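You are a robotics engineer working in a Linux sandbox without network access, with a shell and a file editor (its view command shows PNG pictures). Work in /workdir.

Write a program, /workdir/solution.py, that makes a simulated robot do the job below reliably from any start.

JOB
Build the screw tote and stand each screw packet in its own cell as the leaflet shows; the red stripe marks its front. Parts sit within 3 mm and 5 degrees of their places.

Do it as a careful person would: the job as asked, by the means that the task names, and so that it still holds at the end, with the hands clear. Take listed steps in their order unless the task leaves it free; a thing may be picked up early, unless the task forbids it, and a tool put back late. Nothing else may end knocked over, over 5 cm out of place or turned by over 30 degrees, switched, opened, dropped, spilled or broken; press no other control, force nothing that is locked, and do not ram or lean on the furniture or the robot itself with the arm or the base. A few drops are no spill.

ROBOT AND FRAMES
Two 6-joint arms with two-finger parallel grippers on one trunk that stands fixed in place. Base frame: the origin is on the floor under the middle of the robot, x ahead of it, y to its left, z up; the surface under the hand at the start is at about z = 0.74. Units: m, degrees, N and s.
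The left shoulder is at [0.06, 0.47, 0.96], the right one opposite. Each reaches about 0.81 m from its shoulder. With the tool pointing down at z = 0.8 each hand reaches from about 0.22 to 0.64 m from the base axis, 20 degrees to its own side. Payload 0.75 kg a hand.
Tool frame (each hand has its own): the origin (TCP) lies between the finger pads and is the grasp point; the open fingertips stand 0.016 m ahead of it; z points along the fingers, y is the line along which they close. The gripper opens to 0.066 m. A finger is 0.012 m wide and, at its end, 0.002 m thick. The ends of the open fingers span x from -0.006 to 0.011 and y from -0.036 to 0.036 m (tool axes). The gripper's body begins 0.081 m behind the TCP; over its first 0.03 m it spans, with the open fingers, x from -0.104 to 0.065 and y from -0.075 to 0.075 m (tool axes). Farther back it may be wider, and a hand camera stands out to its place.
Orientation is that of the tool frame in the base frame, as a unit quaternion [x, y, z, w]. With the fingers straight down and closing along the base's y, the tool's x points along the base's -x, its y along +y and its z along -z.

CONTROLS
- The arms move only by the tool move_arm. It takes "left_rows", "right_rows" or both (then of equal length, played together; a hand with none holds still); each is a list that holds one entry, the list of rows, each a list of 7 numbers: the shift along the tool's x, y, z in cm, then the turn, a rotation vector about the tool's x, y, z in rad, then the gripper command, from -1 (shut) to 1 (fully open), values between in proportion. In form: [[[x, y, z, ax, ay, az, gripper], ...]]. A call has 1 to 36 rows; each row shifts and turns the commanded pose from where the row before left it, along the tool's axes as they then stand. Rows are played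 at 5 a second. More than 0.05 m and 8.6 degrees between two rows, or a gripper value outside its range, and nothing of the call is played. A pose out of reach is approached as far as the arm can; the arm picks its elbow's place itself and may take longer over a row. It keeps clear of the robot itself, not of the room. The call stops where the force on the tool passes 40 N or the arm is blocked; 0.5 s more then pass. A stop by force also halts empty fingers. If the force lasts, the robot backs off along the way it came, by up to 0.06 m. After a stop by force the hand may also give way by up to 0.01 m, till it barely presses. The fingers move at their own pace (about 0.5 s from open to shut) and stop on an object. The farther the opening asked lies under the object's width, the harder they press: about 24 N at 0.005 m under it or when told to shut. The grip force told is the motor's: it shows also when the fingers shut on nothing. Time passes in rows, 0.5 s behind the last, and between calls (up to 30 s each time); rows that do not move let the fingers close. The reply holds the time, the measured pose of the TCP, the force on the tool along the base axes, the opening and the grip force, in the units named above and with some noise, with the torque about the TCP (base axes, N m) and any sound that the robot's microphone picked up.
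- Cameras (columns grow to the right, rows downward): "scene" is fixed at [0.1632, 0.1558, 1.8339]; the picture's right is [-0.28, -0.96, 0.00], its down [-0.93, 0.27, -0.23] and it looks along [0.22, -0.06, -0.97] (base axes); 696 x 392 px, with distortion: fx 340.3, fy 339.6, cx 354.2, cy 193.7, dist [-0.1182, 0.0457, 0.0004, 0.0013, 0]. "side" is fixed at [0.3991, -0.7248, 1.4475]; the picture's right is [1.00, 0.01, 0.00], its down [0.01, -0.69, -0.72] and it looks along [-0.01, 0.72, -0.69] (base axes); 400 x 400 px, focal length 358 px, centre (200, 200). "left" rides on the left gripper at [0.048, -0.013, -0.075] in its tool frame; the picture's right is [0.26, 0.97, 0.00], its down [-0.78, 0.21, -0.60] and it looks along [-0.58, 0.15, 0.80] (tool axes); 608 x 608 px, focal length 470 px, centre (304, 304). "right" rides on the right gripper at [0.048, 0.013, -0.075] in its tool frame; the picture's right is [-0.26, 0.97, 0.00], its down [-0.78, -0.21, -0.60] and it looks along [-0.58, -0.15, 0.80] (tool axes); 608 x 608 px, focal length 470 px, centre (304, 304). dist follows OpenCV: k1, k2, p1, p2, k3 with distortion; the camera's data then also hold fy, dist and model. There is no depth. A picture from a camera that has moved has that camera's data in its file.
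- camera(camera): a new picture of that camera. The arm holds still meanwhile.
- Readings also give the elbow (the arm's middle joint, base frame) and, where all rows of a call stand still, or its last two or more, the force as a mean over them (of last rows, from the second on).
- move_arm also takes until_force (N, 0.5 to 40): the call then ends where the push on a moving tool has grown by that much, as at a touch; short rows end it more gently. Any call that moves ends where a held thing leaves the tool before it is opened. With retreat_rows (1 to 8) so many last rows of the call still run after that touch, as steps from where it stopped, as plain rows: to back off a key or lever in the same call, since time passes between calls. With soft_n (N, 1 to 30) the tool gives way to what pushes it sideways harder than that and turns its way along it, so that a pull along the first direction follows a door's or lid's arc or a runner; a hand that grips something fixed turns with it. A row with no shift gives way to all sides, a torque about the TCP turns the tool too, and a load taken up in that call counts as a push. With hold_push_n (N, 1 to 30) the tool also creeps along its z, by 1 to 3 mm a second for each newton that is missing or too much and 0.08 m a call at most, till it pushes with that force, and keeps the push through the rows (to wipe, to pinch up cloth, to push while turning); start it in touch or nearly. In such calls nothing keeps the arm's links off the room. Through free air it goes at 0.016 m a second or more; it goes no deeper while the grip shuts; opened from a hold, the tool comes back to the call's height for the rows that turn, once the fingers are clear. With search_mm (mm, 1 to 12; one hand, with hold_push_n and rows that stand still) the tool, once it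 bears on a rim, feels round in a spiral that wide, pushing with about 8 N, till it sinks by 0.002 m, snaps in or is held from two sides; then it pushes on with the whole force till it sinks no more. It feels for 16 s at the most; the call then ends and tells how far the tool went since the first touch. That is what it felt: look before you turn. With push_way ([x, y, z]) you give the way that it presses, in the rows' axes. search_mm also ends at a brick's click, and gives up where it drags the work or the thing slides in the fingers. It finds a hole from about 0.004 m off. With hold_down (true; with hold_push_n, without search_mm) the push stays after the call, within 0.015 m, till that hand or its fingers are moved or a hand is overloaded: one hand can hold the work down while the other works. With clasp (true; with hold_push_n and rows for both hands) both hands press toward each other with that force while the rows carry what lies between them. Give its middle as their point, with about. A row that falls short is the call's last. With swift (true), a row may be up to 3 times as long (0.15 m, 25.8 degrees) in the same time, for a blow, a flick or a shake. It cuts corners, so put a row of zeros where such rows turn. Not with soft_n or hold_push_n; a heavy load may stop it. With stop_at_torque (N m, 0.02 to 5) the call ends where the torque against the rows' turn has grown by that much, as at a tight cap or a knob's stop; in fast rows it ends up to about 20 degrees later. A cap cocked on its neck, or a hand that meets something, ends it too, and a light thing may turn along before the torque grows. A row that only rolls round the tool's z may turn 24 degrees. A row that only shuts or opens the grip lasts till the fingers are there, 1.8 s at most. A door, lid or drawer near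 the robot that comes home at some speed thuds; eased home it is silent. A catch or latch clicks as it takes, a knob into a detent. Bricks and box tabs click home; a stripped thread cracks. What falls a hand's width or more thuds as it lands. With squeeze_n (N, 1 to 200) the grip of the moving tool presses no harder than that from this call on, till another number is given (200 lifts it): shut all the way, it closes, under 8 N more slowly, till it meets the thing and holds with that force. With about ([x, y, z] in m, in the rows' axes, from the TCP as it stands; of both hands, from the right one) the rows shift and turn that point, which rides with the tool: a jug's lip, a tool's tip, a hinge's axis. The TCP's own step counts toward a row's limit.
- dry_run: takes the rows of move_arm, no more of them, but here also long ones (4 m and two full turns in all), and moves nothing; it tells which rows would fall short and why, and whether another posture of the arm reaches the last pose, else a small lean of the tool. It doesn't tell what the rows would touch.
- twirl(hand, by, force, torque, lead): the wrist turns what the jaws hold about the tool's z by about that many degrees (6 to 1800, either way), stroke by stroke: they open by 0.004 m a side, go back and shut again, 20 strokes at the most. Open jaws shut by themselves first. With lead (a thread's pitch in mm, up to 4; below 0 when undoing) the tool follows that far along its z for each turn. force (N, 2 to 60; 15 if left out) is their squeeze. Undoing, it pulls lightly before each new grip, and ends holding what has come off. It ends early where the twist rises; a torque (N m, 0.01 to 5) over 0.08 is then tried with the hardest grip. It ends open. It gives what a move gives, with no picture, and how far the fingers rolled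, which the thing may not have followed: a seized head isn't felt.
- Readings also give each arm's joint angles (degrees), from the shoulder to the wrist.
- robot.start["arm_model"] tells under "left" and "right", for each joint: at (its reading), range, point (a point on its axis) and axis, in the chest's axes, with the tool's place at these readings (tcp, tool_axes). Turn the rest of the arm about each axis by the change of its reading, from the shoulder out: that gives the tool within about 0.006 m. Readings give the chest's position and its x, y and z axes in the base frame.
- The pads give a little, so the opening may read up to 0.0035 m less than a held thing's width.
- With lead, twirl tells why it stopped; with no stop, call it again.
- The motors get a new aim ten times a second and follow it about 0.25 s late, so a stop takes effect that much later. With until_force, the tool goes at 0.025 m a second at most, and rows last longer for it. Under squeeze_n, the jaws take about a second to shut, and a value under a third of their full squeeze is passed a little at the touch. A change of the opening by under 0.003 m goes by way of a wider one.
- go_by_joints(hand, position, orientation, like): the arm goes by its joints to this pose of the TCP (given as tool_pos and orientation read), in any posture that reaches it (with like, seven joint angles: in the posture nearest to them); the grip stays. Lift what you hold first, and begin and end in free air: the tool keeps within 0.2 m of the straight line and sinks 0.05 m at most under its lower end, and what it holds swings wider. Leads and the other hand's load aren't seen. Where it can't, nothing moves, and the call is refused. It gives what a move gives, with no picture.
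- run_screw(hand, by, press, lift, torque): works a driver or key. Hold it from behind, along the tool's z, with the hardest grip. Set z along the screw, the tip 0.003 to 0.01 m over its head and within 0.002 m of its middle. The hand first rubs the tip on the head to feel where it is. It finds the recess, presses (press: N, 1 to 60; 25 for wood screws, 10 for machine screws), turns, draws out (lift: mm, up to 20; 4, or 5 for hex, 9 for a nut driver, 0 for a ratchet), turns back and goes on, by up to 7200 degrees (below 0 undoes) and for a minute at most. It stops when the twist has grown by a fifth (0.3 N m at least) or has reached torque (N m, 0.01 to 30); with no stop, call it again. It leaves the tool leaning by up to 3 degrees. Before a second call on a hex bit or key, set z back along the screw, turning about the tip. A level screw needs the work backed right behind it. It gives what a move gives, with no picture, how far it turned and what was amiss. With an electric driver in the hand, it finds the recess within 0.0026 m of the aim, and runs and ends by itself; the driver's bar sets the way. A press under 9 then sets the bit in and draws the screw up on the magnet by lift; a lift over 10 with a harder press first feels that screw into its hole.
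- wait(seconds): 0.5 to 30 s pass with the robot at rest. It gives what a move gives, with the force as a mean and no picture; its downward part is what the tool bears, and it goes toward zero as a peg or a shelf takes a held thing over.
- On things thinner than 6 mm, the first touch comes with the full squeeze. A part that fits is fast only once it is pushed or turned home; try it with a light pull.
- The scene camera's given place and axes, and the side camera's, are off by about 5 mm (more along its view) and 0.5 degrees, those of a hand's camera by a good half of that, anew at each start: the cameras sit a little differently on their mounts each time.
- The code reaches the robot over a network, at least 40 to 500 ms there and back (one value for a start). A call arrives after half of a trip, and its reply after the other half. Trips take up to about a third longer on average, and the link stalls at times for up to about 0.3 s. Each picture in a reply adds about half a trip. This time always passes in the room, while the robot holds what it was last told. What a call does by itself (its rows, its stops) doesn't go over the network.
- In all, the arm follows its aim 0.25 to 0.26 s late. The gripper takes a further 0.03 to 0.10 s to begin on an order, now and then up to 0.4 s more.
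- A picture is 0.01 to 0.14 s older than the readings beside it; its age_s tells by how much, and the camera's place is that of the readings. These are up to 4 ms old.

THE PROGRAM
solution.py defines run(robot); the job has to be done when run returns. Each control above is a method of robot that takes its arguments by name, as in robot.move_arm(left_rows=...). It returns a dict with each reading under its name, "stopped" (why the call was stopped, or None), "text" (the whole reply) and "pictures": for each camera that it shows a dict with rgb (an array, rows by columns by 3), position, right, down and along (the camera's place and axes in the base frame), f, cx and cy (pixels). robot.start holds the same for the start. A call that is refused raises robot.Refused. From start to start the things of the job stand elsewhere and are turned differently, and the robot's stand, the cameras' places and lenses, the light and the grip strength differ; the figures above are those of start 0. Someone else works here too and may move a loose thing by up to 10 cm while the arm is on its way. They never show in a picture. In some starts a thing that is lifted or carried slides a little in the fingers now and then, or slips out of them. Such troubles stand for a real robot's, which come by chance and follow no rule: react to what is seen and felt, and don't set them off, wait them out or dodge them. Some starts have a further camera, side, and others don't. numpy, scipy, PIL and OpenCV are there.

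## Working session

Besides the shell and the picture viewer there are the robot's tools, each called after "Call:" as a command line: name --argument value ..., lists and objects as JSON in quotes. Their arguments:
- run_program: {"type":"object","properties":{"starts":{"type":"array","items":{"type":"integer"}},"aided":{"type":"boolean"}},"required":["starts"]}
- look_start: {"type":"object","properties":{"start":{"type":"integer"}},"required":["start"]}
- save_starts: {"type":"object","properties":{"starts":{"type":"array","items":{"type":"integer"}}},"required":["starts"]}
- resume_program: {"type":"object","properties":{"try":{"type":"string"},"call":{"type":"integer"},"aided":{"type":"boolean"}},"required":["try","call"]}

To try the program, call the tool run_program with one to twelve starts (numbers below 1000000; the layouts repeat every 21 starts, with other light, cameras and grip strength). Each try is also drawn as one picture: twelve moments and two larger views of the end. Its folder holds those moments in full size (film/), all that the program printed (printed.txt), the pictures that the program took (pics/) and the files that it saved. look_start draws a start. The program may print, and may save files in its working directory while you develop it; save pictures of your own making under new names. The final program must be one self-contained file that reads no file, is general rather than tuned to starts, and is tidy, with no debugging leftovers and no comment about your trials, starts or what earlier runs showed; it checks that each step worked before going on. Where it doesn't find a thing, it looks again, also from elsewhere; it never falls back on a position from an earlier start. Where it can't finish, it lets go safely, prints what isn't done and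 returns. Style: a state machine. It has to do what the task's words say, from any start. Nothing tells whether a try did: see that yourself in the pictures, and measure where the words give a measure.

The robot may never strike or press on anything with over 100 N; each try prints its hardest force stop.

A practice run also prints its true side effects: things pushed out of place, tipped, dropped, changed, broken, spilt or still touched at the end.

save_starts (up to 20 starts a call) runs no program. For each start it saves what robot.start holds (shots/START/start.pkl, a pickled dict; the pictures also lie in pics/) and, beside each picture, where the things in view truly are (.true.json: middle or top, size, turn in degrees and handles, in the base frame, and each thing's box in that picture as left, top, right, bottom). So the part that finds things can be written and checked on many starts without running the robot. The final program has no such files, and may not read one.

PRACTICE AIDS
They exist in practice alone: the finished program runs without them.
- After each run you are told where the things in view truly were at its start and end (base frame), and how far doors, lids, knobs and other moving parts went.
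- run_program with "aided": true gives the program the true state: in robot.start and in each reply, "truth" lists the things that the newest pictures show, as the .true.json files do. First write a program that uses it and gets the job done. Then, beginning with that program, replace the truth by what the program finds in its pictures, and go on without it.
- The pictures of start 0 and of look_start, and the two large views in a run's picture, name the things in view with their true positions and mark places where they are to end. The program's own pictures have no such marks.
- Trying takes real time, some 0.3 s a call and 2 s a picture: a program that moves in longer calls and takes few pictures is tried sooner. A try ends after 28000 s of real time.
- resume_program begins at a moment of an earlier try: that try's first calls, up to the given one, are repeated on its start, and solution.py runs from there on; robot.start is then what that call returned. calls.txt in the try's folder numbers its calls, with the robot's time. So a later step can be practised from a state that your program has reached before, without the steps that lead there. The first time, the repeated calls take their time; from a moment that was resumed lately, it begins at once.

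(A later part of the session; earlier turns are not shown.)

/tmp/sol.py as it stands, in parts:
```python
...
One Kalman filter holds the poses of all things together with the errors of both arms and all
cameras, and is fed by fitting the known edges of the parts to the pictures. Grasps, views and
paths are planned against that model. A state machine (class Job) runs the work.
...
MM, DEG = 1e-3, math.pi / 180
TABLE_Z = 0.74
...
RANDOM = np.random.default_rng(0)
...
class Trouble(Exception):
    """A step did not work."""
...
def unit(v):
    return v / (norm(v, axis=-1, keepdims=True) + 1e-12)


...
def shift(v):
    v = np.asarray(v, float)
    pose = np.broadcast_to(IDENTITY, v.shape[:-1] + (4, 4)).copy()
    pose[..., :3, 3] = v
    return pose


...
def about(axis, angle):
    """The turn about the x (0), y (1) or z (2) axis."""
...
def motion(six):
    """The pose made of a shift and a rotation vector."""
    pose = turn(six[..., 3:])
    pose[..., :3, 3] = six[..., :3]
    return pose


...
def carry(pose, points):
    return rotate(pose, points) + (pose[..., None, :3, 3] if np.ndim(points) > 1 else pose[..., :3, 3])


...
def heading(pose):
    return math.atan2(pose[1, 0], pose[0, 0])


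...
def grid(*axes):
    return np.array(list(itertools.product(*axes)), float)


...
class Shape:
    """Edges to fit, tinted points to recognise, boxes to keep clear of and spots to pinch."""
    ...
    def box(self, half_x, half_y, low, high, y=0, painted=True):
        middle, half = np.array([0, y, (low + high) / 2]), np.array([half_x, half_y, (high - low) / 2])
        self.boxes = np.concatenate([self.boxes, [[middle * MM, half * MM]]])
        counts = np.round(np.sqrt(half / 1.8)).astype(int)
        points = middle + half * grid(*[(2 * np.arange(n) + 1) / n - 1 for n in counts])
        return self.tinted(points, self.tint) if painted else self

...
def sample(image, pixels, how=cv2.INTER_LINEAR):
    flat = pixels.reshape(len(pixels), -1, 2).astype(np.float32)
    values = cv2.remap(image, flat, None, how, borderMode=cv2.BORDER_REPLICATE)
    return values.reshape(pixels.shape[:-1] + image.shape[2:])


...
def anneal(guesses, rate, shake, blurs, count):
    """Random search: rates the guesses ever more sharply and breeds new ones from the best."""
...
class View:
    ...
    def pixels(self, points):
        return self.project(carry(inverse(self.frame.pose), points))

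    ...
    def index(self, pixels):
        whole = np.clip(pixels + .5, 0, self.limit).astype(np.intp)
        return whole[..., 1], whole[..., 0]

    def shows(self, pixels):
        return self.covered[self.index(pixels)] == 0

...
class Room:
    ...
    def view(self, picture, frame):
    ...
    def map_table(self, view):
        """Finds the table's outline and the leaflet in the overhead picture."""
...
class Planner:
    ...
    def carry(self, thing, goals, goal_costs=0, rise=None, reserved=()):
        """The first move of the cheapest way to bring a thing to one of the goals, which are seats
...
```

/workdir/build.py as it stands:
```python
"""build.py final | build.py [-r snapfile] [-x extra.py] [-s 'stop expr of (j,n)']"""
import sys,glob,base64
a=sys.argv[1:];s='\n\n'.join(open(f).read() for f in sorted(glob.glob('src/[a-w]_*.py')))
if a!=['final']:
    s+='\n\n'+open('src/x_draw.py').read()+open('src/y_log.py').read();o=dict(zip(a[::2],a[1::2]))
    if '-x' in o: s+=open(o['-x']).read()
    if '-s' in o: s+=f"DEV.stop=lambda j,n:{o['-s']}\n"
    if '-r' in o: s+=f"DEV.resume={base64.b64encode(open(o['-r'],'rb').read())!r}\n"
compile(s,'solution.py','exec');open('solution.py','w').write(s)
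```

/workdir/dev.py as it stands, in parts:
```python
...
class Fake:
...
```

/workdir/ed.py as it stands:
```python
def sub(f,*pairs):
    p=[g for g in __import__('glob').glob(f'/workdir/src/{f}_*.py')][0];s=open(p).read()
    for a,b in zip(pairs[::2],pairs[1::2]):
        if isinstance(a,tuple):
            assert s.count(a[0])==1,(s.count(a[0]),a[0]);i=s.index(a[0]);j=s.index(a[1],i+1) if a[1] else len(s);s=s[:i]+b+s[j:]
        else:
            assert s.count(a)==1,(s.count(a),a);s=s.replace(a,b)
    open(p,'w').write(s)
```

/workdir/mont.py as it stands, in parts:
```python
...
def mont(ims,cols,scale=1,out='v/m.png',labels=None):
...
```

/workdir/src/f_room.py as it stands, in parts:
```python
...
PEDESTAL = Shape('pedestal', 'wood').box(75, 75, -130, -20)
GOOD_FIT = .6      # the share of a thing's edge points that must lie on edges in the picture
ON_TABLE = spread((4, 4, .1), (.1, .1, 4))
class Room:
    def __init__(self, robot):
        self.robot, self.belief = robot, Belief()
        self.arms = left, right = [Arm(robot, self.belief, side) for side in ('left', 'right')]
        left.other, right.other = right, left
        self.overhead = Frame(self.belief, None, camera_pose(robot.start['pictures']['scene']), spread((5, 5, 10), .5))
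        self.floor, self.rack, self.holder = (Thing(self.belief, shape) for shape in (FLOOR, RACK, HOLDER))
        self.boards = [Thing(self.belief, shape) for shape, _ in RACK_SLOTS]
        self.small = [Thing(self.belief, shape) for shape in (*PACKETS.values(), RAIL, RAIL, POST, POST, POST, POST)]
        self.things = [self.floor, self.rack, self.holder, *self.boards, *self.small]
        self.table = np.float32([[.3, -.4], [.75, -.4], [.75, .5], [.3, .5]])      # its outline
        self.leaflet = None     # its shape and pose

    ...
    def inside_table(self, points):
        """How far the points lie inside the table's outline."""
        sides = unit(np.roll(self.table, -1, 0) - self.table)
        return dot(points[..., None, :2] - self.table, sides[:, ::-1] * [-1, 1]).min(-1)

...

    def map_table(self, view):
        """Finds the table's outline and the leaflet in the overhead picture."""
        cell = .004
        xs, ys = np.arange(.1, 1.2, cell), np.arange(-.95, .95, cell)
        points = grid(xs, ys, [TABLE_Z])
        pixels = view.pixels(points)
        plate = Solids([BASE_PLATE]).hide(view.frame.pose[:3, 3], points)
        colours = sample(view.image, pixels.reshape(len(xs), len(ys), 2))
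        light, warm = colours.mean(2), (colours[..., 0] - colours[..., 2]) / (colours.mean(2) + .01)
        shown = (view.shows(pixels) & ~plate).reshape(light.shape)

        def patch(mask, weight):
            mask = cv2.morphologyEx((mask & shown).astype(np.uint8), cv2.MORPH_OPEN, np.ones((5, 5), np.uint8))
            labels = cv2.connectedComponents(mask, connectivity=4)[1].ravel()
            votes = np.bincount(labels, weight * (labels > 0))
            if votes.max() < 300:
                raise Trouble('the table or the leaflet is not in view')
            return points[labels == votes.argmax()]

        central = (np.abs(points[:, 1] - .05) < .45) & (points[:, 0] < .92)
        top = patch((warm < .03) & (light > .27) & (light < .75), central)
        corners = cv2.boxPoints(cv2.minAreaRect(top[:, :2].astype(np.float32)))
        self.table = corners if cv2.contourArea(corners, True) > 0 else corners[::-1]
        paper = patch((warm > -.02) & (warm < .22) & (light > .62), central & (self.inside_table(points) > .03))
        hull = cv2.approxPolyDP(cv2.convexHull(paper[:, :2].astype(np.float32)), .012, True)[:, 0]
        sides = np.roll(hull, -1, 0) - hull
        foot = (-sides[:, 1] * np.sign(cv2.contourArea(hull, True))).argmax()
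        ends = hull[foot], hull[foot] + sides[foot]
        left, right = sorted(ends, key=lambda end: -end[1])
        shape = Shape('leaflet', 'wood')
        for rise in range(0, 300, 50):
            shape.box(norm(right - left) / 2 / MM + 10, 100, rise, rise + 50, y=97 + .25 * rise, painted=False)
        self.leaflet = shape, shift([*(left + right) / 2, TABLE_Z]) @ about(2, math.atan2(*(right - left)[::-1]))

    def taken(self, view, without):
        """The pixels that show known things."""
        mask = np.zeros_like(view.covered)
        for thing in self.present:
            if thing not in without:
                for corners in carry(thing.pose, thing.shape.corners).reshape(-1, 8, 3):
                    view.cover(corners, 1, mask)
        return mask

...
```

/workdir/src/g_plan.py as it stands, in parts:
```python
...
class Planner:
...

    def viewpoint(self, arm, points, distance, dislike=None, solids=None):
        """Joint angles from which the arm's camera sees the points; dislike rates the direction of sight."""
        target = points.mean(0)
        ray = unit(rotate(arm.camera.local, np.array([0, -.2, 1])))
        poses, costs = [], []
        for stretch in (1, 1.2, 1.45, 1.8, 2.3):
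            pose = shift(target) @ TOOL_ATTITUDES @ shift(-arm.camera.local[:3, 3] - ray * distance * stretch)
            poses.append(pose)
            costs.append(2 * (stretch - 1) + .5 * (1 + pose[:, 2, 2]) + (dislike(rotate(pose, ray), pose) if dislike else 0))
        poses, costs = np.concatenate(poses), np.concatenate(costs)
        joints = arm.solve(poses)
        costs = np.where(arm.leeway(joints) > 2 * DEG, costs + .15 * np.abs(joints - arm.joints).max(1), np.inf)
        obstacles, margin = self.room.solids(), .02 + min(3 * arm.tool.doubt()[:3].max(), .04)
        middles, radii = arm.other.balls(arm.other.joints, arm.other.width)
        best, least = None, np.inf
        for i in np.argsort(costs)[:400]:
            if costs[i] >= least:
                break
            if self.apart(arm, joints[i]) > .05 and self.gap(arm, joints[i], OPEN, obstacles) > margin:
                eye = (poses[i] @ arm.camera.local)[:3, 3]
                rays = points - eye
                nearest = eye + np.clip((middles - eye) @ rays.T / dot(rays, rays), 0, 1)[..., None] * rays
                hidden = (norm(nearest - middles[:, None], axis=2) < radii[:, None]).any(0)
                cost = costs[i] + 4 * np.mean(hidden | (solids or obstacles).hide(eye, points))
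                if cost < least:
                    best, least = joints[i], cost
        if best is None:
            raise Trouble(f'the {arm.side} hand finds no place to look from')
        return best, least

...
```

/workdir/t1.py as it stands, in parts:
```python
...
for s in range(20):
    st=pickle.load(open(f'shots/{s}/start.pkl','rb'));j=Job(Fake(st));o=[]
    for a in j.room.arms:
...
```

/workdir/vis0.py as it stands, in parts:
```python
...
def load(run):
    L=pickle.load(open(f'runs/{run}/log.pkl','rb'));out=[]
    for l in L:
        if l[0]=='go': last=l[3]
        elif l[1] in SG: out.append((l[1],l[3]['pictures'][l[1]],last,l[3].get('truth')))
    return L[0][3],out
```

```bash
cd /workdir && cat mont.py && cat > t_leaf.py <<'E'
from dev import *
ims=[]
for d in sorted(glob.glob('shots/*'),key=lambda s:int(s[6:])):
    st=pickle.load(open(d+'/start.pkl','rb'));room=Room(Fake(st));v=room.view(st['pictures']['scene'],room.overhead)
    try: room.map_table(v)
    except Trouble: print(d,'FAIL')
    xs,ys=np.arange(1.15,.15,-.005),np.arange(.9,-.8,-.005);P=grid(xs,ys,[.74]);im=sample(v.image,v.pixels(P).reshape(len(xs),len(ys),2));im=np.ascontiguousarray((im[...,::-1]*220).clip(0,255).astype(np.uint8))
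    px=lambda p:np.c_[(.9-p[:,1])/.005,(1.15-p[:,0])/.005].astype(np.int32)
    cv2.polylines(im,[px(room.table)],True,(0,255,255))
    if room.leaflet:
        sh,p=room.leaflet;e=carry(p,np.array([[-1,0,0],[1,0,0]])*(sh.boxes[0,1,0]-.01));cv2.polylines(im,[px(e)],True,(0,0,255),2)
        print(d[6:],p[:2,3].round(3)*1000,round(heading(p)/DEG),round(2*sh.boxes[0,1,0]-.02,3),end=' | ')
    cv2.putText(im,d[6:],(2,14),0,.5,(0,0,255));ims.append(im)
mont(ims,6,1)
E
python3 - <<'E'
from ed import sub
sub('f',"(warm > -.02) & (warm < .22) & (light > .62)","(warm < .22) & (light > .65)")
E
python3 t_leaf.py
```

```text
import sys,cv2,numpy as np
def mont(ims,cols,scale=1,out='v/m.png',labels=None):
    ims=[cv2.imread(i) if isinstance(i,str) else i for i in ims]
    ims=[cv2.resize(i,None,fx=scale,fy=scale,interpolation=cv2.INTER_CUBIC if scale>1 else cv2.INTER_AREA) for i in ims]
    h=max(i.shape[0] for i in ims);w=max(i.shape[1] for i in ims)
    rows=(len(ims)+cols-1)//cols
    M=np.zeros((rows*h,cols*w,3),np.uint8)
    for k,i in enumerate(ims):
        M[k//cols*h:k//cols*h+i.shape[0],k%cols*w:k%cols*w+i.shape[1]]=i
        if labels: cv2.putText(M,str(labels[k]),(k%cols*w+3,k//cols*h+16),0,0.55,(0,255,255),2)
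    cv2.imwrite(out,M)
if __name__=='__main__':
    mont(sys.argv[4:],int(sys.argv[2]),float(sys.argv[3]),sys.argv[1])
0 [708. -42.] -79 0.424 | 1 [798. 646.] -118 0.671 | 2 [718.  32.] -83 0.415 | 3 [776. 206.] -93 0.417 | 4 [680. 108.] -90 0.42 | 5 [692.  62.] -88 0.416 | 6 [686. -56.] -82 0.416 | 7 [ 828. -582.] -70 0.785 | 8 [730.   0.] -81 0.418 | 9 [732.  68.] -91 0.42 | 10 [848. 662.] -115 0.626 | 11 [ 822. -300.] -70 0.769 | shots/12 FAIL
13 [720.  56.] -93 0.413 | 14 [802. 566.] -116 0.846 | 15 [760.  50.] -88 0.416 | 16 [ 808. -562.] -70 0.825 | 17 [746. -50.] -92 0.416 | 18 [714.  34.] -96 0.418 | 19 [738.  70.] -85 0.418 | 105 [800. 558.] -111 0.831 | 106 [800. 634.] -117 0.701 | 107 [752.   8.] -82 0.335 | 108 [758. 192.] -93 0.412 | 109 [806. 636.] -113 0.675 | 110 [704.  60.] -88 0.42 | 111 [696. -54.] -81 0.421 | 112 [ 830. -570.] -71 0.803 | 113 [700.   2.] -81 0.421 | 114 [722.  52.] -92 0.42 | 115 [864. 660.] -113 0.623 | 116 [676. 190.] -87 0.264 | 117 [642. -36.] -97 0.415 | 118 [720.  42.] -93 0.417 | 119 [754. 556.] -109 0.782 | 120 [754.  36.] -87 0.42 | 121 [ 824. -568.] -69 0.819 | 122 [738. -52.] -91 0.42 | 123 [702.  30.] -96 0.418 | 124 [738.  76.] -85 0.422 | 
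```

View /workdir/v/m.png

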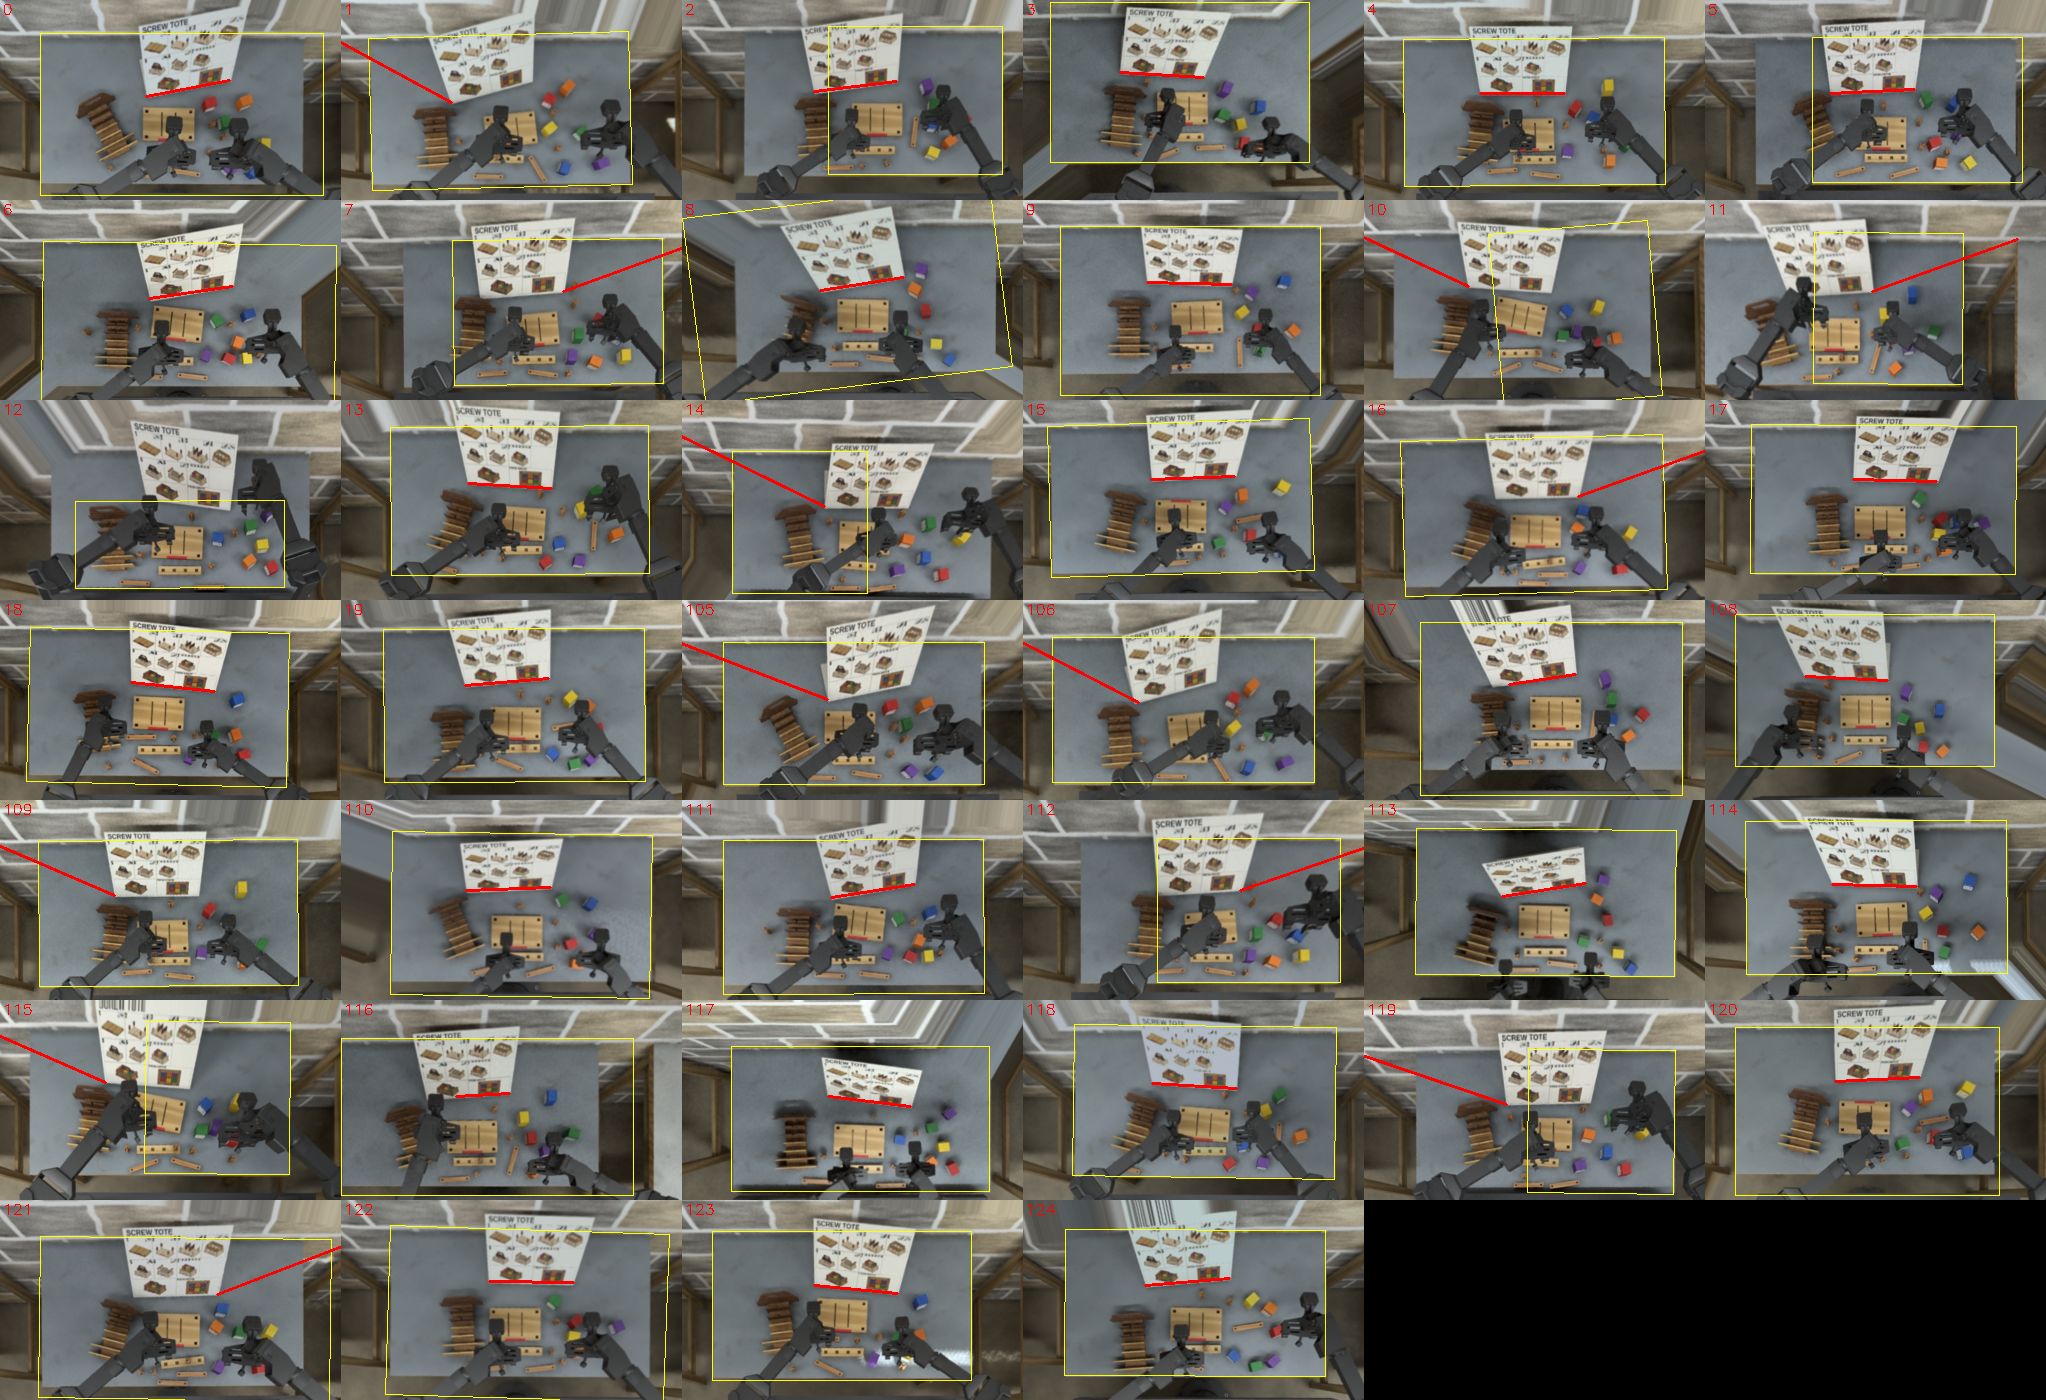

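```bash
cd /workdir && python3 - <<'E'
from ed import sub
sub('f',("    def map_table","    def taken"),'''    def map_table(self, view):
        """Finds the table's rims and the leaflet's foot in the overhead picture."""
        def step(points, way, low, high):
            ahead, behind = view.pixels(points + way), view.pixels(points - way)
            bright, dark = (np.clip(view.image[view.index(pixels)][..., 2], low, high) for pixels in (ahead, behind))
            return np.mean(np.clip(bright - dark, -.08, .08) * view.shows(ahead) * view.shows(behind), axis=-1)

        xs, ys = np.arange(.19, .42, .004), np.arange(-.2, .3, .004)
        front = xs[step(xs[:, None, None] * X + grid([0], np.arange(-.4, .5, .01), [TABLE_Z]), .006 * X, .1, .55).argmax()]
        rims = ys[:, None, None] * Y + grid(front + np.arange(.03, .68, .01), [0], [TABLE_Z])
        middle = ys[sum(step(rims + side * TABLE[1] / 2 * Y, -side * .006 * Y, .1, .55) for side in (-1, 1)).argmax()]
        self.table = np.array([[front, middle - TABLE[1] / 2], [front + TABLE[0], middle + TABLE[1] / 2]])

        def rate(poses, blur):
            foot = carry(poses, grid(np.linspace(-1, 1, 60) * LEAFLET_WIDTH / 2, [0], [0]))
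            return step(foot, blur * poses[:, None, :3, 1], .56, 1)

        def shake(poses, blur):
            return poses @ motion(RANDOM.normal(size=(len(poses), 6)) * blur * [2, .5, 0, 0, 0, 3])

        places = grid(front + np.arange(.25, .65, .02), middle + np.arange(-.3, .3, .04), np.arange(-20, 21, 5) * DEG)
        guesses = shift(places * [1, 1, 0] + TABLE_Z * Z) @ about(2, places[:, 2] - math.pi / 2)
        pose, score = anneal(guesses, rate, shake, (.025, .015, .01, .006, .004), 750)
        if score < .03:
            raise Trouble('the leaflet is not in view')
        self.leaflet = LEAFLET, pose

''',
"self.table = np.float32([[.3, -.4], [.75, -.4], [.75, .5], [.3, .5]])      # its outline","self.table = np.array([[.35, -.4], [.75, .5]])      # two corners of what is known to be table",
("        sides = unit(np.roll(self.table","    def view"),'''        return np.minimum(points[..., :2] - self.table[0], self.table[1] - points[..., :2]).min(-1)

''',
"GOOD_FIT = .6 ","""TABLE, LEAFLET_WIDTH = (.73, 1.3), .42
LEAFLET = functools.reduce(lambda shape, rise: shape.box(220, 100, rise, rise + 50, y=97 + .25 * rise, painted=False),
                           range(0, 300, 50), Shape('leaflet', 'wood'))
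GOOD_FIT = .6 """)
E
sed -i 's/\[px(room.table)\]/[px(room.table[[[0,0],[0,1],[1,1],[1,0]],[0,1]])]/' t_leaf.py; sed -i 's/mont(ims,6,1)/mont(ims,7,.75)/' t_leaf.py; python3 t_leaf.py
```

```text
0 [705. -48.] -79 0.42 | 1 [689. 144.] -75 0.42 | 2 [713.  30.] -82 0.42 | 3 [771. 203.] -93 0.42 | 4 [678. 110.] -91 0.42 | 5 [691.  64.] -87 0.42 | 6 [681. -60.] -80 0.42 | 7 [676. -12.] -86 0.42 | 8 [725.  -3.] -81 0.42 | 9 [728.  70.] -93 0.42 | 10 [702. 175.] -94 0.42 | 11 [685. 144.] -86 0.42 | 12 [622. -95.] -98 0.42 | 13 [721.  58.] -94 0.42 | 14 [612. -20.] -90 0.42 | 15 [757.  45.] -87 0.42 | 16 [661.  35.] -89 0.42 | 17 [743. -53.] -92 0.42 | 18 [712.  33.] -96 0.42 | 19 [736.  70.] -85 0.42 | 105 [686. -34.] -79 0.42 | 106 [688. 139.] -75 0.42 | 107 [746.  54.] -83 0.42 | 108 [758. 195.] -94 0.42 | 109 [670. 120.] -90 0.42 | 110 [699.  61.] -88 0.42 | 111 [689. -57.] -81 0.42 | 112 [756.  27.] -82 0.42 | 113 [697.   4.] -82 0.42 | 114 [720.  54.] -92 0.42 | 115 [725. 166.] -95 0.42 | 116 [671. 221.] -85 0.42 | 117 [638. -34.] -97 0.42 | 118 [715.  48.] -95 0.42 | 119 [632. -22.] -89 0.42 | 120 [750.  35.] -86 0.42 | 121 [670.  19.] -88 0.42 | 122 [734. -47.] -92 0.42 | 123 [699.  31.] -96 0.42 | 124 [733.  75.] -85 0.42 | 
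```

View /workdir/v/m.png

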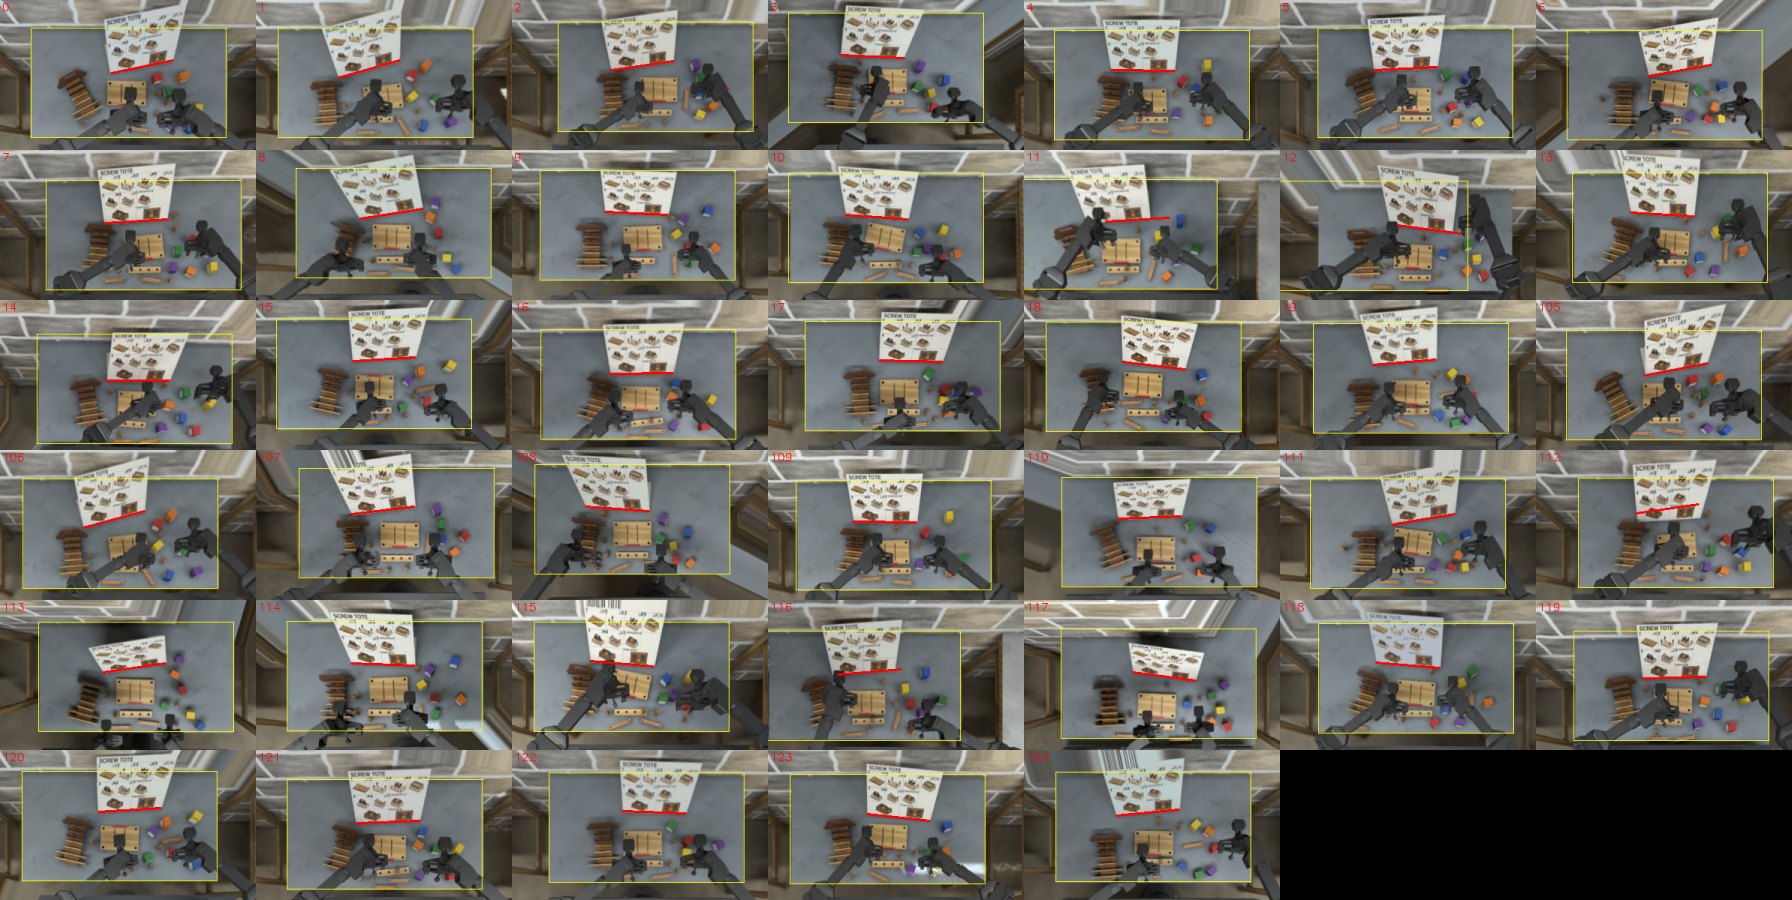

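```bash
cd /workdir && python3 - <<'E'
from ed import sub
sub('f',".006 * X, .1, .55",".006 * X, .1, .45",".006 * Y, .1, .55",".006 * Y, .1, .45",
"""            return step(foot, blur * poses[:, None, :3, 1], .56, 1)
""","""            return sum(step(foot, way * poses[:, None, :3, 1], .56, .7) for way in (blur, blur, .02, .05)) / 4
""")
E
python3 t_leaf.py | tr '|' '\n' | grep -E '^ ?(11|12|112|116|7|117) '; python3 build.py -s "n=='choose'"
```

```text
 7 [675.  -5.] -86 0.42 
 11 [687. 141.] -86 0.42 
 12 [621. -83.] -97 0.42 
 112 [688.  13.] -87 0.42 
 116 [670. 200.] -85 0.42 
 117 [638. -35.] -98 0.42 
```

Call:
run_program --starts '[0]' --aided true

```text
start 0: the program ran to its end; ended at 252 s after 100 calls; force stops 0; side effects: tt block was pushed out of place; picture: runs/012_start0/film.png
truly, at the start (base frame, m): tote floor middle [0.514, 0.067, 0.749], turned -91.0 degrees; grooved corner post middle [0.297, 0.346, 0.778], turned -127.0 degrees; grooved corner post middle [0.374, -0.128, 0.778], turned -45.0 degrees; grooved corner post middle [0.506, -0.138, 0.778], turned -160.0 degrees; grooved corner post middle [0.446, -0.192, 0.778], turned -165.0 degrees; long side board middle [0.378, 0.306, 0.77], turned -62.0 degrees; short end board middle [0.449, 0.343, 0.77], turned -62.0 degrees; notched divider middle [0.519, 0.381, 0.774], turned -62.0 degrees; cap rail middle [0.264, 0.212, 0.748], turned -92.0 degrees; long side board middle [0.413, 0.324, 0.77], turned -62.0 degrees; short end board middle [0.484, 0.362, 0.77], turned -62.0 degrees; notched divider middle [0.555, 0.399, 0.774], turned -62.0 degrees; cap rail middle [0.28, -0.015, 0.748], turned -99.0 degrees; handle board middle [0.59, 0.418, 0.806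], turned -62.0 degrees; red screw packet middle [0.603, -0.125, 0.773], turned -74.0 degrees; yellow screw packet middle [0.409, -0.382, 0.773], turned 177.0 degrees
truly, at the end (base frame, m): tote floor middle [0.324, 0.013, 0.749], turned -90.0 degrees; grooved corner post middle [0.297, 0.346, 0.778], turned -127.0 degrees; grooved corner post middle [0.383, -0.258, 0.778], turned 179.0 degrees; grooved corner post middle [0.506, -0.138, 0.778], turned -160.0 degrees; grooved corner post middle [0.446, -0.192, 0.778], turned -165.0 degrees; long side board middle [0.378, 0.306, 0.77], turned -62.0 degrees; short end board middle [0.449, 0.343, 0.77], turned -62.0 degrees; notched divider middle [0.519, 0.381, 0.774], turned -62.0 degrees; cap rail middle [0.364, 0.479, 0.748], turned 180.0 degrees; long side board middle [0.413, 0.324, 0.77], turned -62.0 degrees; short end board middle [0.484, 0.362, 0.77], turned -62.0 degrees; notched divider middle [0.555, 0.399, 0.774], turned -62.0 degrees; cap rail middle [0.503, -0.359, 0.748], turned 90.0 degrees; handle board middle [0.59, 0.418, 0.806], turned -62.0 degrees; red screw packet middle [0.603, -0.125, 0.773], turned -74.0 degrees; yellow screw packet middle [0.409, -0.382, 0.773], turned 177.0 degrees
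```

```bash
cd /workdir && grep -v "fit@\|sight@" runs/012_start0/log.txt | cut -c1-170
```

```text
[1 0] STATE survey None real 0 cpu 0
[3 6]       move left rows20 to [ 199.7  671.1 1048.4] err [-0.3  1.1 -1.6] dq [-0.11  0.32  0.05  0.38 -0.13 -0.23] w 0.0659
[5 13]       move right rows20 to [ 201.2 -670.1 1048.4] err [ 1.2 -0.1 -1.6] dq [ 0.12  0.32  0.05  0.12 -0.13  0.14] w 0.0659
[6 13] STATE calibrate None real 17 cpu 4
[7 23]       move left rows22 to [471.9 118.2 925.9] err [-0.1  1.3 -1.4] dq [ 0.1  -0.24  0.71 -0.   -0.47  0.08] w 0.0659
[9 31]       move left rows29 to [368.9   2.8 855.8] err [-1.   1.  -1.9] dq [ 0.01 -0.11  0.32 -0.37 -0.31 -0.06] w 0.0659
[11 37]       move left rows21 to [563.8 185.3 894.1] err [ 0.9 -0.2 10.1] dq [-0.02 -1.09  0.09  0.12 -0.    0.15] w 0.0659
[13 45]       move left rows28 to [386.7 -14.4 872.4] err [-0.8 -0.7  1.4] dq [-0.08 -0.12 -0.06 -0.09  0.05  0.26] w 0.0659
[15 51]       move left rows21 to [270.7 549.8 998.2] err [ 0.6 -0.  -1.8] dq [-0.11  0.5  -0.03  0.07 -0.01 -0.27] w 0.0659
[16 58]       move right rows29 to [449.9  10.1 922.3] err [-1.2  1.3  1.6] dq [ 0.11 -0.35  0.37  0.12 -0.4  -0.04] w 0.0659
[18 65]       move right rows23 to [361.7  54.1 863.7] err [-0.6  0.8  1.6] dq [-0.03 -0.24  0.1  -0.19 -0.37  0.35] w 0.0659
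[20 72]       move right rows27 to [542.9 -65.6 874.3] err [-1.1 -0.5 -1.5] dq [ 0.08 -0.18  0.56 -0.19 -0.26 -0.06] w 0.0659
[22 78]       move right rows18 to [368.6  56.  870. ] err [-2.1  0.3  0.1] dq [ 0.15 -0.37  0.66  0.09 -0.4   0.14] w 0.0659
[23 78] STATE read_leaflet None real 79 cpu 6
[24 82]       move right rows10 to [ 581.  -152.2  914.3] err [-2.   0.3  2.1] dq [ 0.05 -0.53  0.53  0.27 -0.12 -0.03] w 0.0659
[25 82] STATE make_room None real 83 cpu 7
[26 86]       move right rows9 to [ 330.8 -127.2  839.7] err [-2.2  0.4  1.1] dq [ 0.24 -0.38  0.4   0.06 -0.21  0.27] w 0.0659
[27 86]   PLAN post right from [ 371. -130.  779.] to [ 380. -260.  754.] lean 0 0 at [ 0.  0. 30.] w 0.022 final True (np.float64(0.1), np.int64(0)) 0.3s
[27 86] STATE pick post real 88 cpu 7
[28 90]       move right rows6 to [ 371.5 -127.6  848.2] err [-1.6  0.   1.5] dq [ 0.18 -0.42  0.42 -0.1  -0.17 -0.04] w 0.0659
[31 94]       move right rows3 to [ 371.2 -128.6  821.7] err [-1.7 -1.  -0.1] dq [ 0.11 -0.33  0.61 -0.1  -0.32  0.3 ] w 0.0331
[32 96]       move right rows4 to [ 370.8 -128.4  796.8] err [-2.1 -0.8  0.1] dq [ 0.09 -0.28  0.5   0.1  -0.12  0.11] w 0.0331
[33 98]       move right rows1 to [ 372.6 -127.8  796.4] err [-0.4 -0.3 -0.3] dq [ 0.06 -0.03  0.13 -0.13 -0.1   0.1 ] w 0.0331
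[35 101]       move right rows5 to [ 372.3 -128.   823.8] err [ 0.1 -0.3  2.2] dq [-0.04 -0.42  0.27  0.04 -0.15 -0.1 ] w 0.0215
[35 101] STATE set_down post real 104 cpu 8
[36 107]       move right rows21 to [ 379.4 -262.4  821.7] err [-0.4 -0.3  0.2] dq [ 0.01 -0.09  0.11 -0.03 -0.01  0.02] w 0.0215
[38 110]       move right rows4 to [ 379.5 -261.   803.6] err [-0.9  0.2 -0.9] dq [ 0.15  0.02  0.2  -0.14 -0.23  0.02] w 0.0215
[39 112]       move right rows3 to [ 380.4 -260.5  799.1] err [0.  0.6 0.6] dq [ 0.05 -0.07 -0.04  0.06  0.03 -0.03] w 0.0215
[41 115]       move right rows6 to [ 381.  -257.   848.6] err [-0.2  1.6 -0.5] dq [ 0.19  0.18 -0.17  0.05 -0.01  0.04] w 0.0335
[41 115] STATE make_room post real 124 cpu 8
[42 120]       move left rows15 to [251.4 278.9 844.8] err [-0.3  0.2 -0.5] dq [-0.01  0.04  0.08 -0.03 -0.08  0.18] w 0.0659
[43 120]   PLAN rail left from [262. 210. 748.] to [360. 480. 740.] lean 0 0 at [0. 0. 8.] w 0.022 final True (np.float64(0.6), np.int64(0)) 0.8s
[43 120] STATE pick rail real 130 cpu 9
[44 128]       move left rows26 to [262.5 212.4 812.3] err [ 0.6 -1.2  1.3] dq [ 0.09 -0.13 -0.16 -0.34  0.07  0.7 ] w 0.0659
[47 132]       move left rows3 to [261.5 213.7 787.2] err [-0.6  0.5  1.2] dq [-0.02 -0.36  0.25 -0.03 -0.02  0.38] w 0.0331
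[48 134]       move left rows4 to [262.9 211.2 761.3] err [ 0.7 -1.9  0.3] dq [ 0.01  0.05 -0.21 -0.37 -0.13  0.2 ] w 0.0331
[49 136]       move left rows1 to [262.3 213.3 761.1] err [0.1 0.2 0.1] dq [ 0.02 -0.04  0.06  0.04 -0.05 -0.19] w 0.0331
[51 139]       move left rows5 to [262.2 213.4 786.2] err [ 0.3  0.6 -0. ] dq [ 0.1  -0.01  0.04  0.01  0.02  0.2 ] w 0.0211
[51 139] STATE set_down rail real 148 cpu 10
[52 144]       move left rows18 to [362.5 479.9 786.9] err [-0.3 -0.   0.6] dq [ 0.09 -0.05 -0.1  -0.27  0.36  0.49] w 0.0211
[54 147]       move left rows4 to [363.2 480.3 767.9] err [ 0.5 -0.2  0.7] dq [-0.09 -0.07 -0.12  0.15  0.21 -0.21] w 0.0211
[55 149]       move left rows4 to [362.7 480.2 763.7] err [-0.  -0.3  2.5] dq [ 0.01 -0.46 -0.05 -0.22  0.58  0.32] w 0.0211
[57 153]       move left rows7 to [362.3 480.5 813.2] err [ 0.3  0.8 -0.9] dq [ 0.18  0.15  0.06 -0.06 -0.33  0.02] w 0.0331
[57 153] STATE make_room rail real 165 cpu 10
[57 153]   PLAN rail right from [276. -17. 748.] to [ 500. -360.  740.] lean 0 0 at [0. 0. 8.] w 0.022 final True (np.float64(0.7), np.int64(0)) 1.1s
[57 153] STATE pick rail real 166 cpu 11
[58 161]       move right rows26 to [277.1 -13.5 810. ] err [ 0.2  0.5 -0.7] dq [-0.07  0.28 -0.38  0.21  0.26  0.05] w 0.0335
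[62 166]       move right rows3 to [276.5 -13.8 785.8] err [-0.1 -0.4 -0.2] dq [-0.03  0.06 -0.07  0.04  0.18 -0.06] w 0.0331
[63 168]       move right rows4 to [276.4 -13.9 760. ] err [-0.1 -0.5 -1. ] dq [ 0.01  0.23 -0.23 -0.07  0.33 -0.03] w 0.0331
[64 170]       move right rows1 to [277.4 -11.7 763.6] err [0.9 1.7 2.6] dq [ 0.01 -0.22 -0.13 -0.07 -0.09  0.36] w 0.0331
[65 171]       move right rows1 to [276.6 -13.6 761.6] err [ 0.  -0.2  0.6] dq [-0.02 -0.06 -0.01  0.03  0.13  0.07] w 0.0331
[67 175]       move right rows5 to [276.4 -12.4 788.3] err [0.3 0.6 1.4] dq [-0.01 -0.   -0.32  0.04  0.36 -0.06] w 0.0211
[67 175] STATE set_down rail real 186 cpu 11
[68 182]       move right rows29 to [ 499.7 -364.   785.9] err [-0.2 -0.8 -0.8] dq [-0.03  0.05  0.09 -0.16 -0.12  0.08] w 0.0211
[70 185]       move right rows3 to [ 497.4 -363.6  766.1] err [-2.4 -0.5 -0.6] dq [-0.02 -0.19  0.52  0.12 -0.15 -0.07] w 0.0211
[71 187]       move right rows4 to [ 499.5 -363.2  761.7] err [-0.4 -0.1  1.1] dq [ 0.02 -0.23  0.18 -0.07 -0.03  0.25] w 0.0211
[73 191]       move right rows7 to [ 499.5 -363.6  810.5] err [-0.1 -0.3 -0.8] dq [-0.09  0.05  0.11  0.16 -0.2  -0.22] w 0.0331
[73 191] STATE make_room rail real 206 cpu 12
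[73 191]   PLAN holder left from [347.  48. 750.] to [380. 580. 740.] lean 0 0 at [ 0.  0. 10.] w 0.04 final True (np.float64(0.6), np.int64(0)) 0.1s
[73 191] STATE pick holder real 207 cpu 12
[74 196]       move left rows16 to [346.4  46.4 814.1] err [-0.4  1.   1.2] dq [-0.01 -0.2   0.13  0.11  0.23  0.22] w 0.0331
[78 201]       move left rows3 to [345.9  46.7 789.1] err [-0.6  0.8  1.2] dq [-0.01 -0.39  0.5  -0.01 -0.24  0.13] w 0.0511
[79 203]       move left rows4 to [346.8  46.2 764.1] err [0.2 0.3 1.2] dq [-0.02 -0.17  0.07  0.18  0.09 -0.28] w 0.0511
[80 204]       move left rows1 to [346.2  46.3 763.1] err [-0.4  0.5  0.2] dq [-0.   -0.07  0.09 -0.02  0.09  0.21] w 0.0511
[82 208]       move left rows5 to [346.6  45.7 790.4] err [ 0.3 -0.5  2.2] dq [-0.   -0.36  0.22 -0.01 -0.25  0.12] w 0.0394
[82 208] STATE set_down holder real 225 cpu 12
[83 214]       move left rows22 to [382.7 580.3 787.9] err [ 0.5  0.4 -0.4] dq [ 0.02  0.25 -0.36  0.04  0.38 -0.14] w 0.0394
[85 217]       move left rows3 to [383.4 579.7 769.2] err [-0.  -0.3 -1.6] dq [ 0.1   0.37 -0.19 -0.43  0.1   0.44] w 0.0394
[86 219]       move left rows3 to [383.6 579.9 766.8] err [ 0.2 -0.1  1.9] dq [ 0.09 -0.33  0.01 -0.34  0.25  0.27] w 0.0394
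[88 223]       move left rows7 to [383.2 578.7 816.4] err [-0.1 -0.9 -0.4] dq [-0.07  0.08 -0.02 -0.16  0.1   0.19] w 0.0515
[88 223] STATE make_room holder real 244 cpu 13
[89 228]       move left rows18 to [496.1  66.7 819. ] err [-0.5  0.4  1.3] dq [ 0.   -0.37  0.47  0.01 -0.23 -0.08] w 0.0515
[93 234]       move left rows3 to [502.7  65.6 796.2] err [-0.4 -0.6  2.3] dq [-0.08 -0.22 -0.02  0.04  0.17 -0.04] w 0.0659
[94 236]       move left rows4 to [509.4  66.1 773.1] err [-0.1 -0.1  3.4] dq [-0.02 -0.56  0.49  0.07 -0.19  0.34] w 0.0659
[95 237]       move left rows1 to [510.6  65.6 773.1] err [ 1.  -0.6  3.3] dq [ 0.05 -0.3  -0.04 -0.05  0.    0.02] w 0.0651
[96 239]       move left rows1 to [510.2  66.4 772. ] err [0.7 0.2 2.2] dq [ 0.05 -0.29  0.17  0.07 -0.1  -0.06] w 0.0624
[97 241]       move left rows1 to [508.8  66.9 768.5] err [-0.7  0.7 -1.2] dq [ 0.03  0.06  0.09 -0.14  0.09 -0.09] w 0.0624
[99 248]       move left rows25 to [320.2  13.1 768.7] err [1.5 3.  0. ] dq [ 0.24 -0.26  0.54  0.2  -0.16 -0.58] w 0.0593
[101 252]       move left rows7 to [306.6  13.  820.7] err [0.1 0.7 3.5] dq [ 0.07 -0.55  0.29 -0.1   0.05 -0.11] w 0.0644
[101 252] STATE choose holder real 276 cpu 13
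[101 252] END real 276
```

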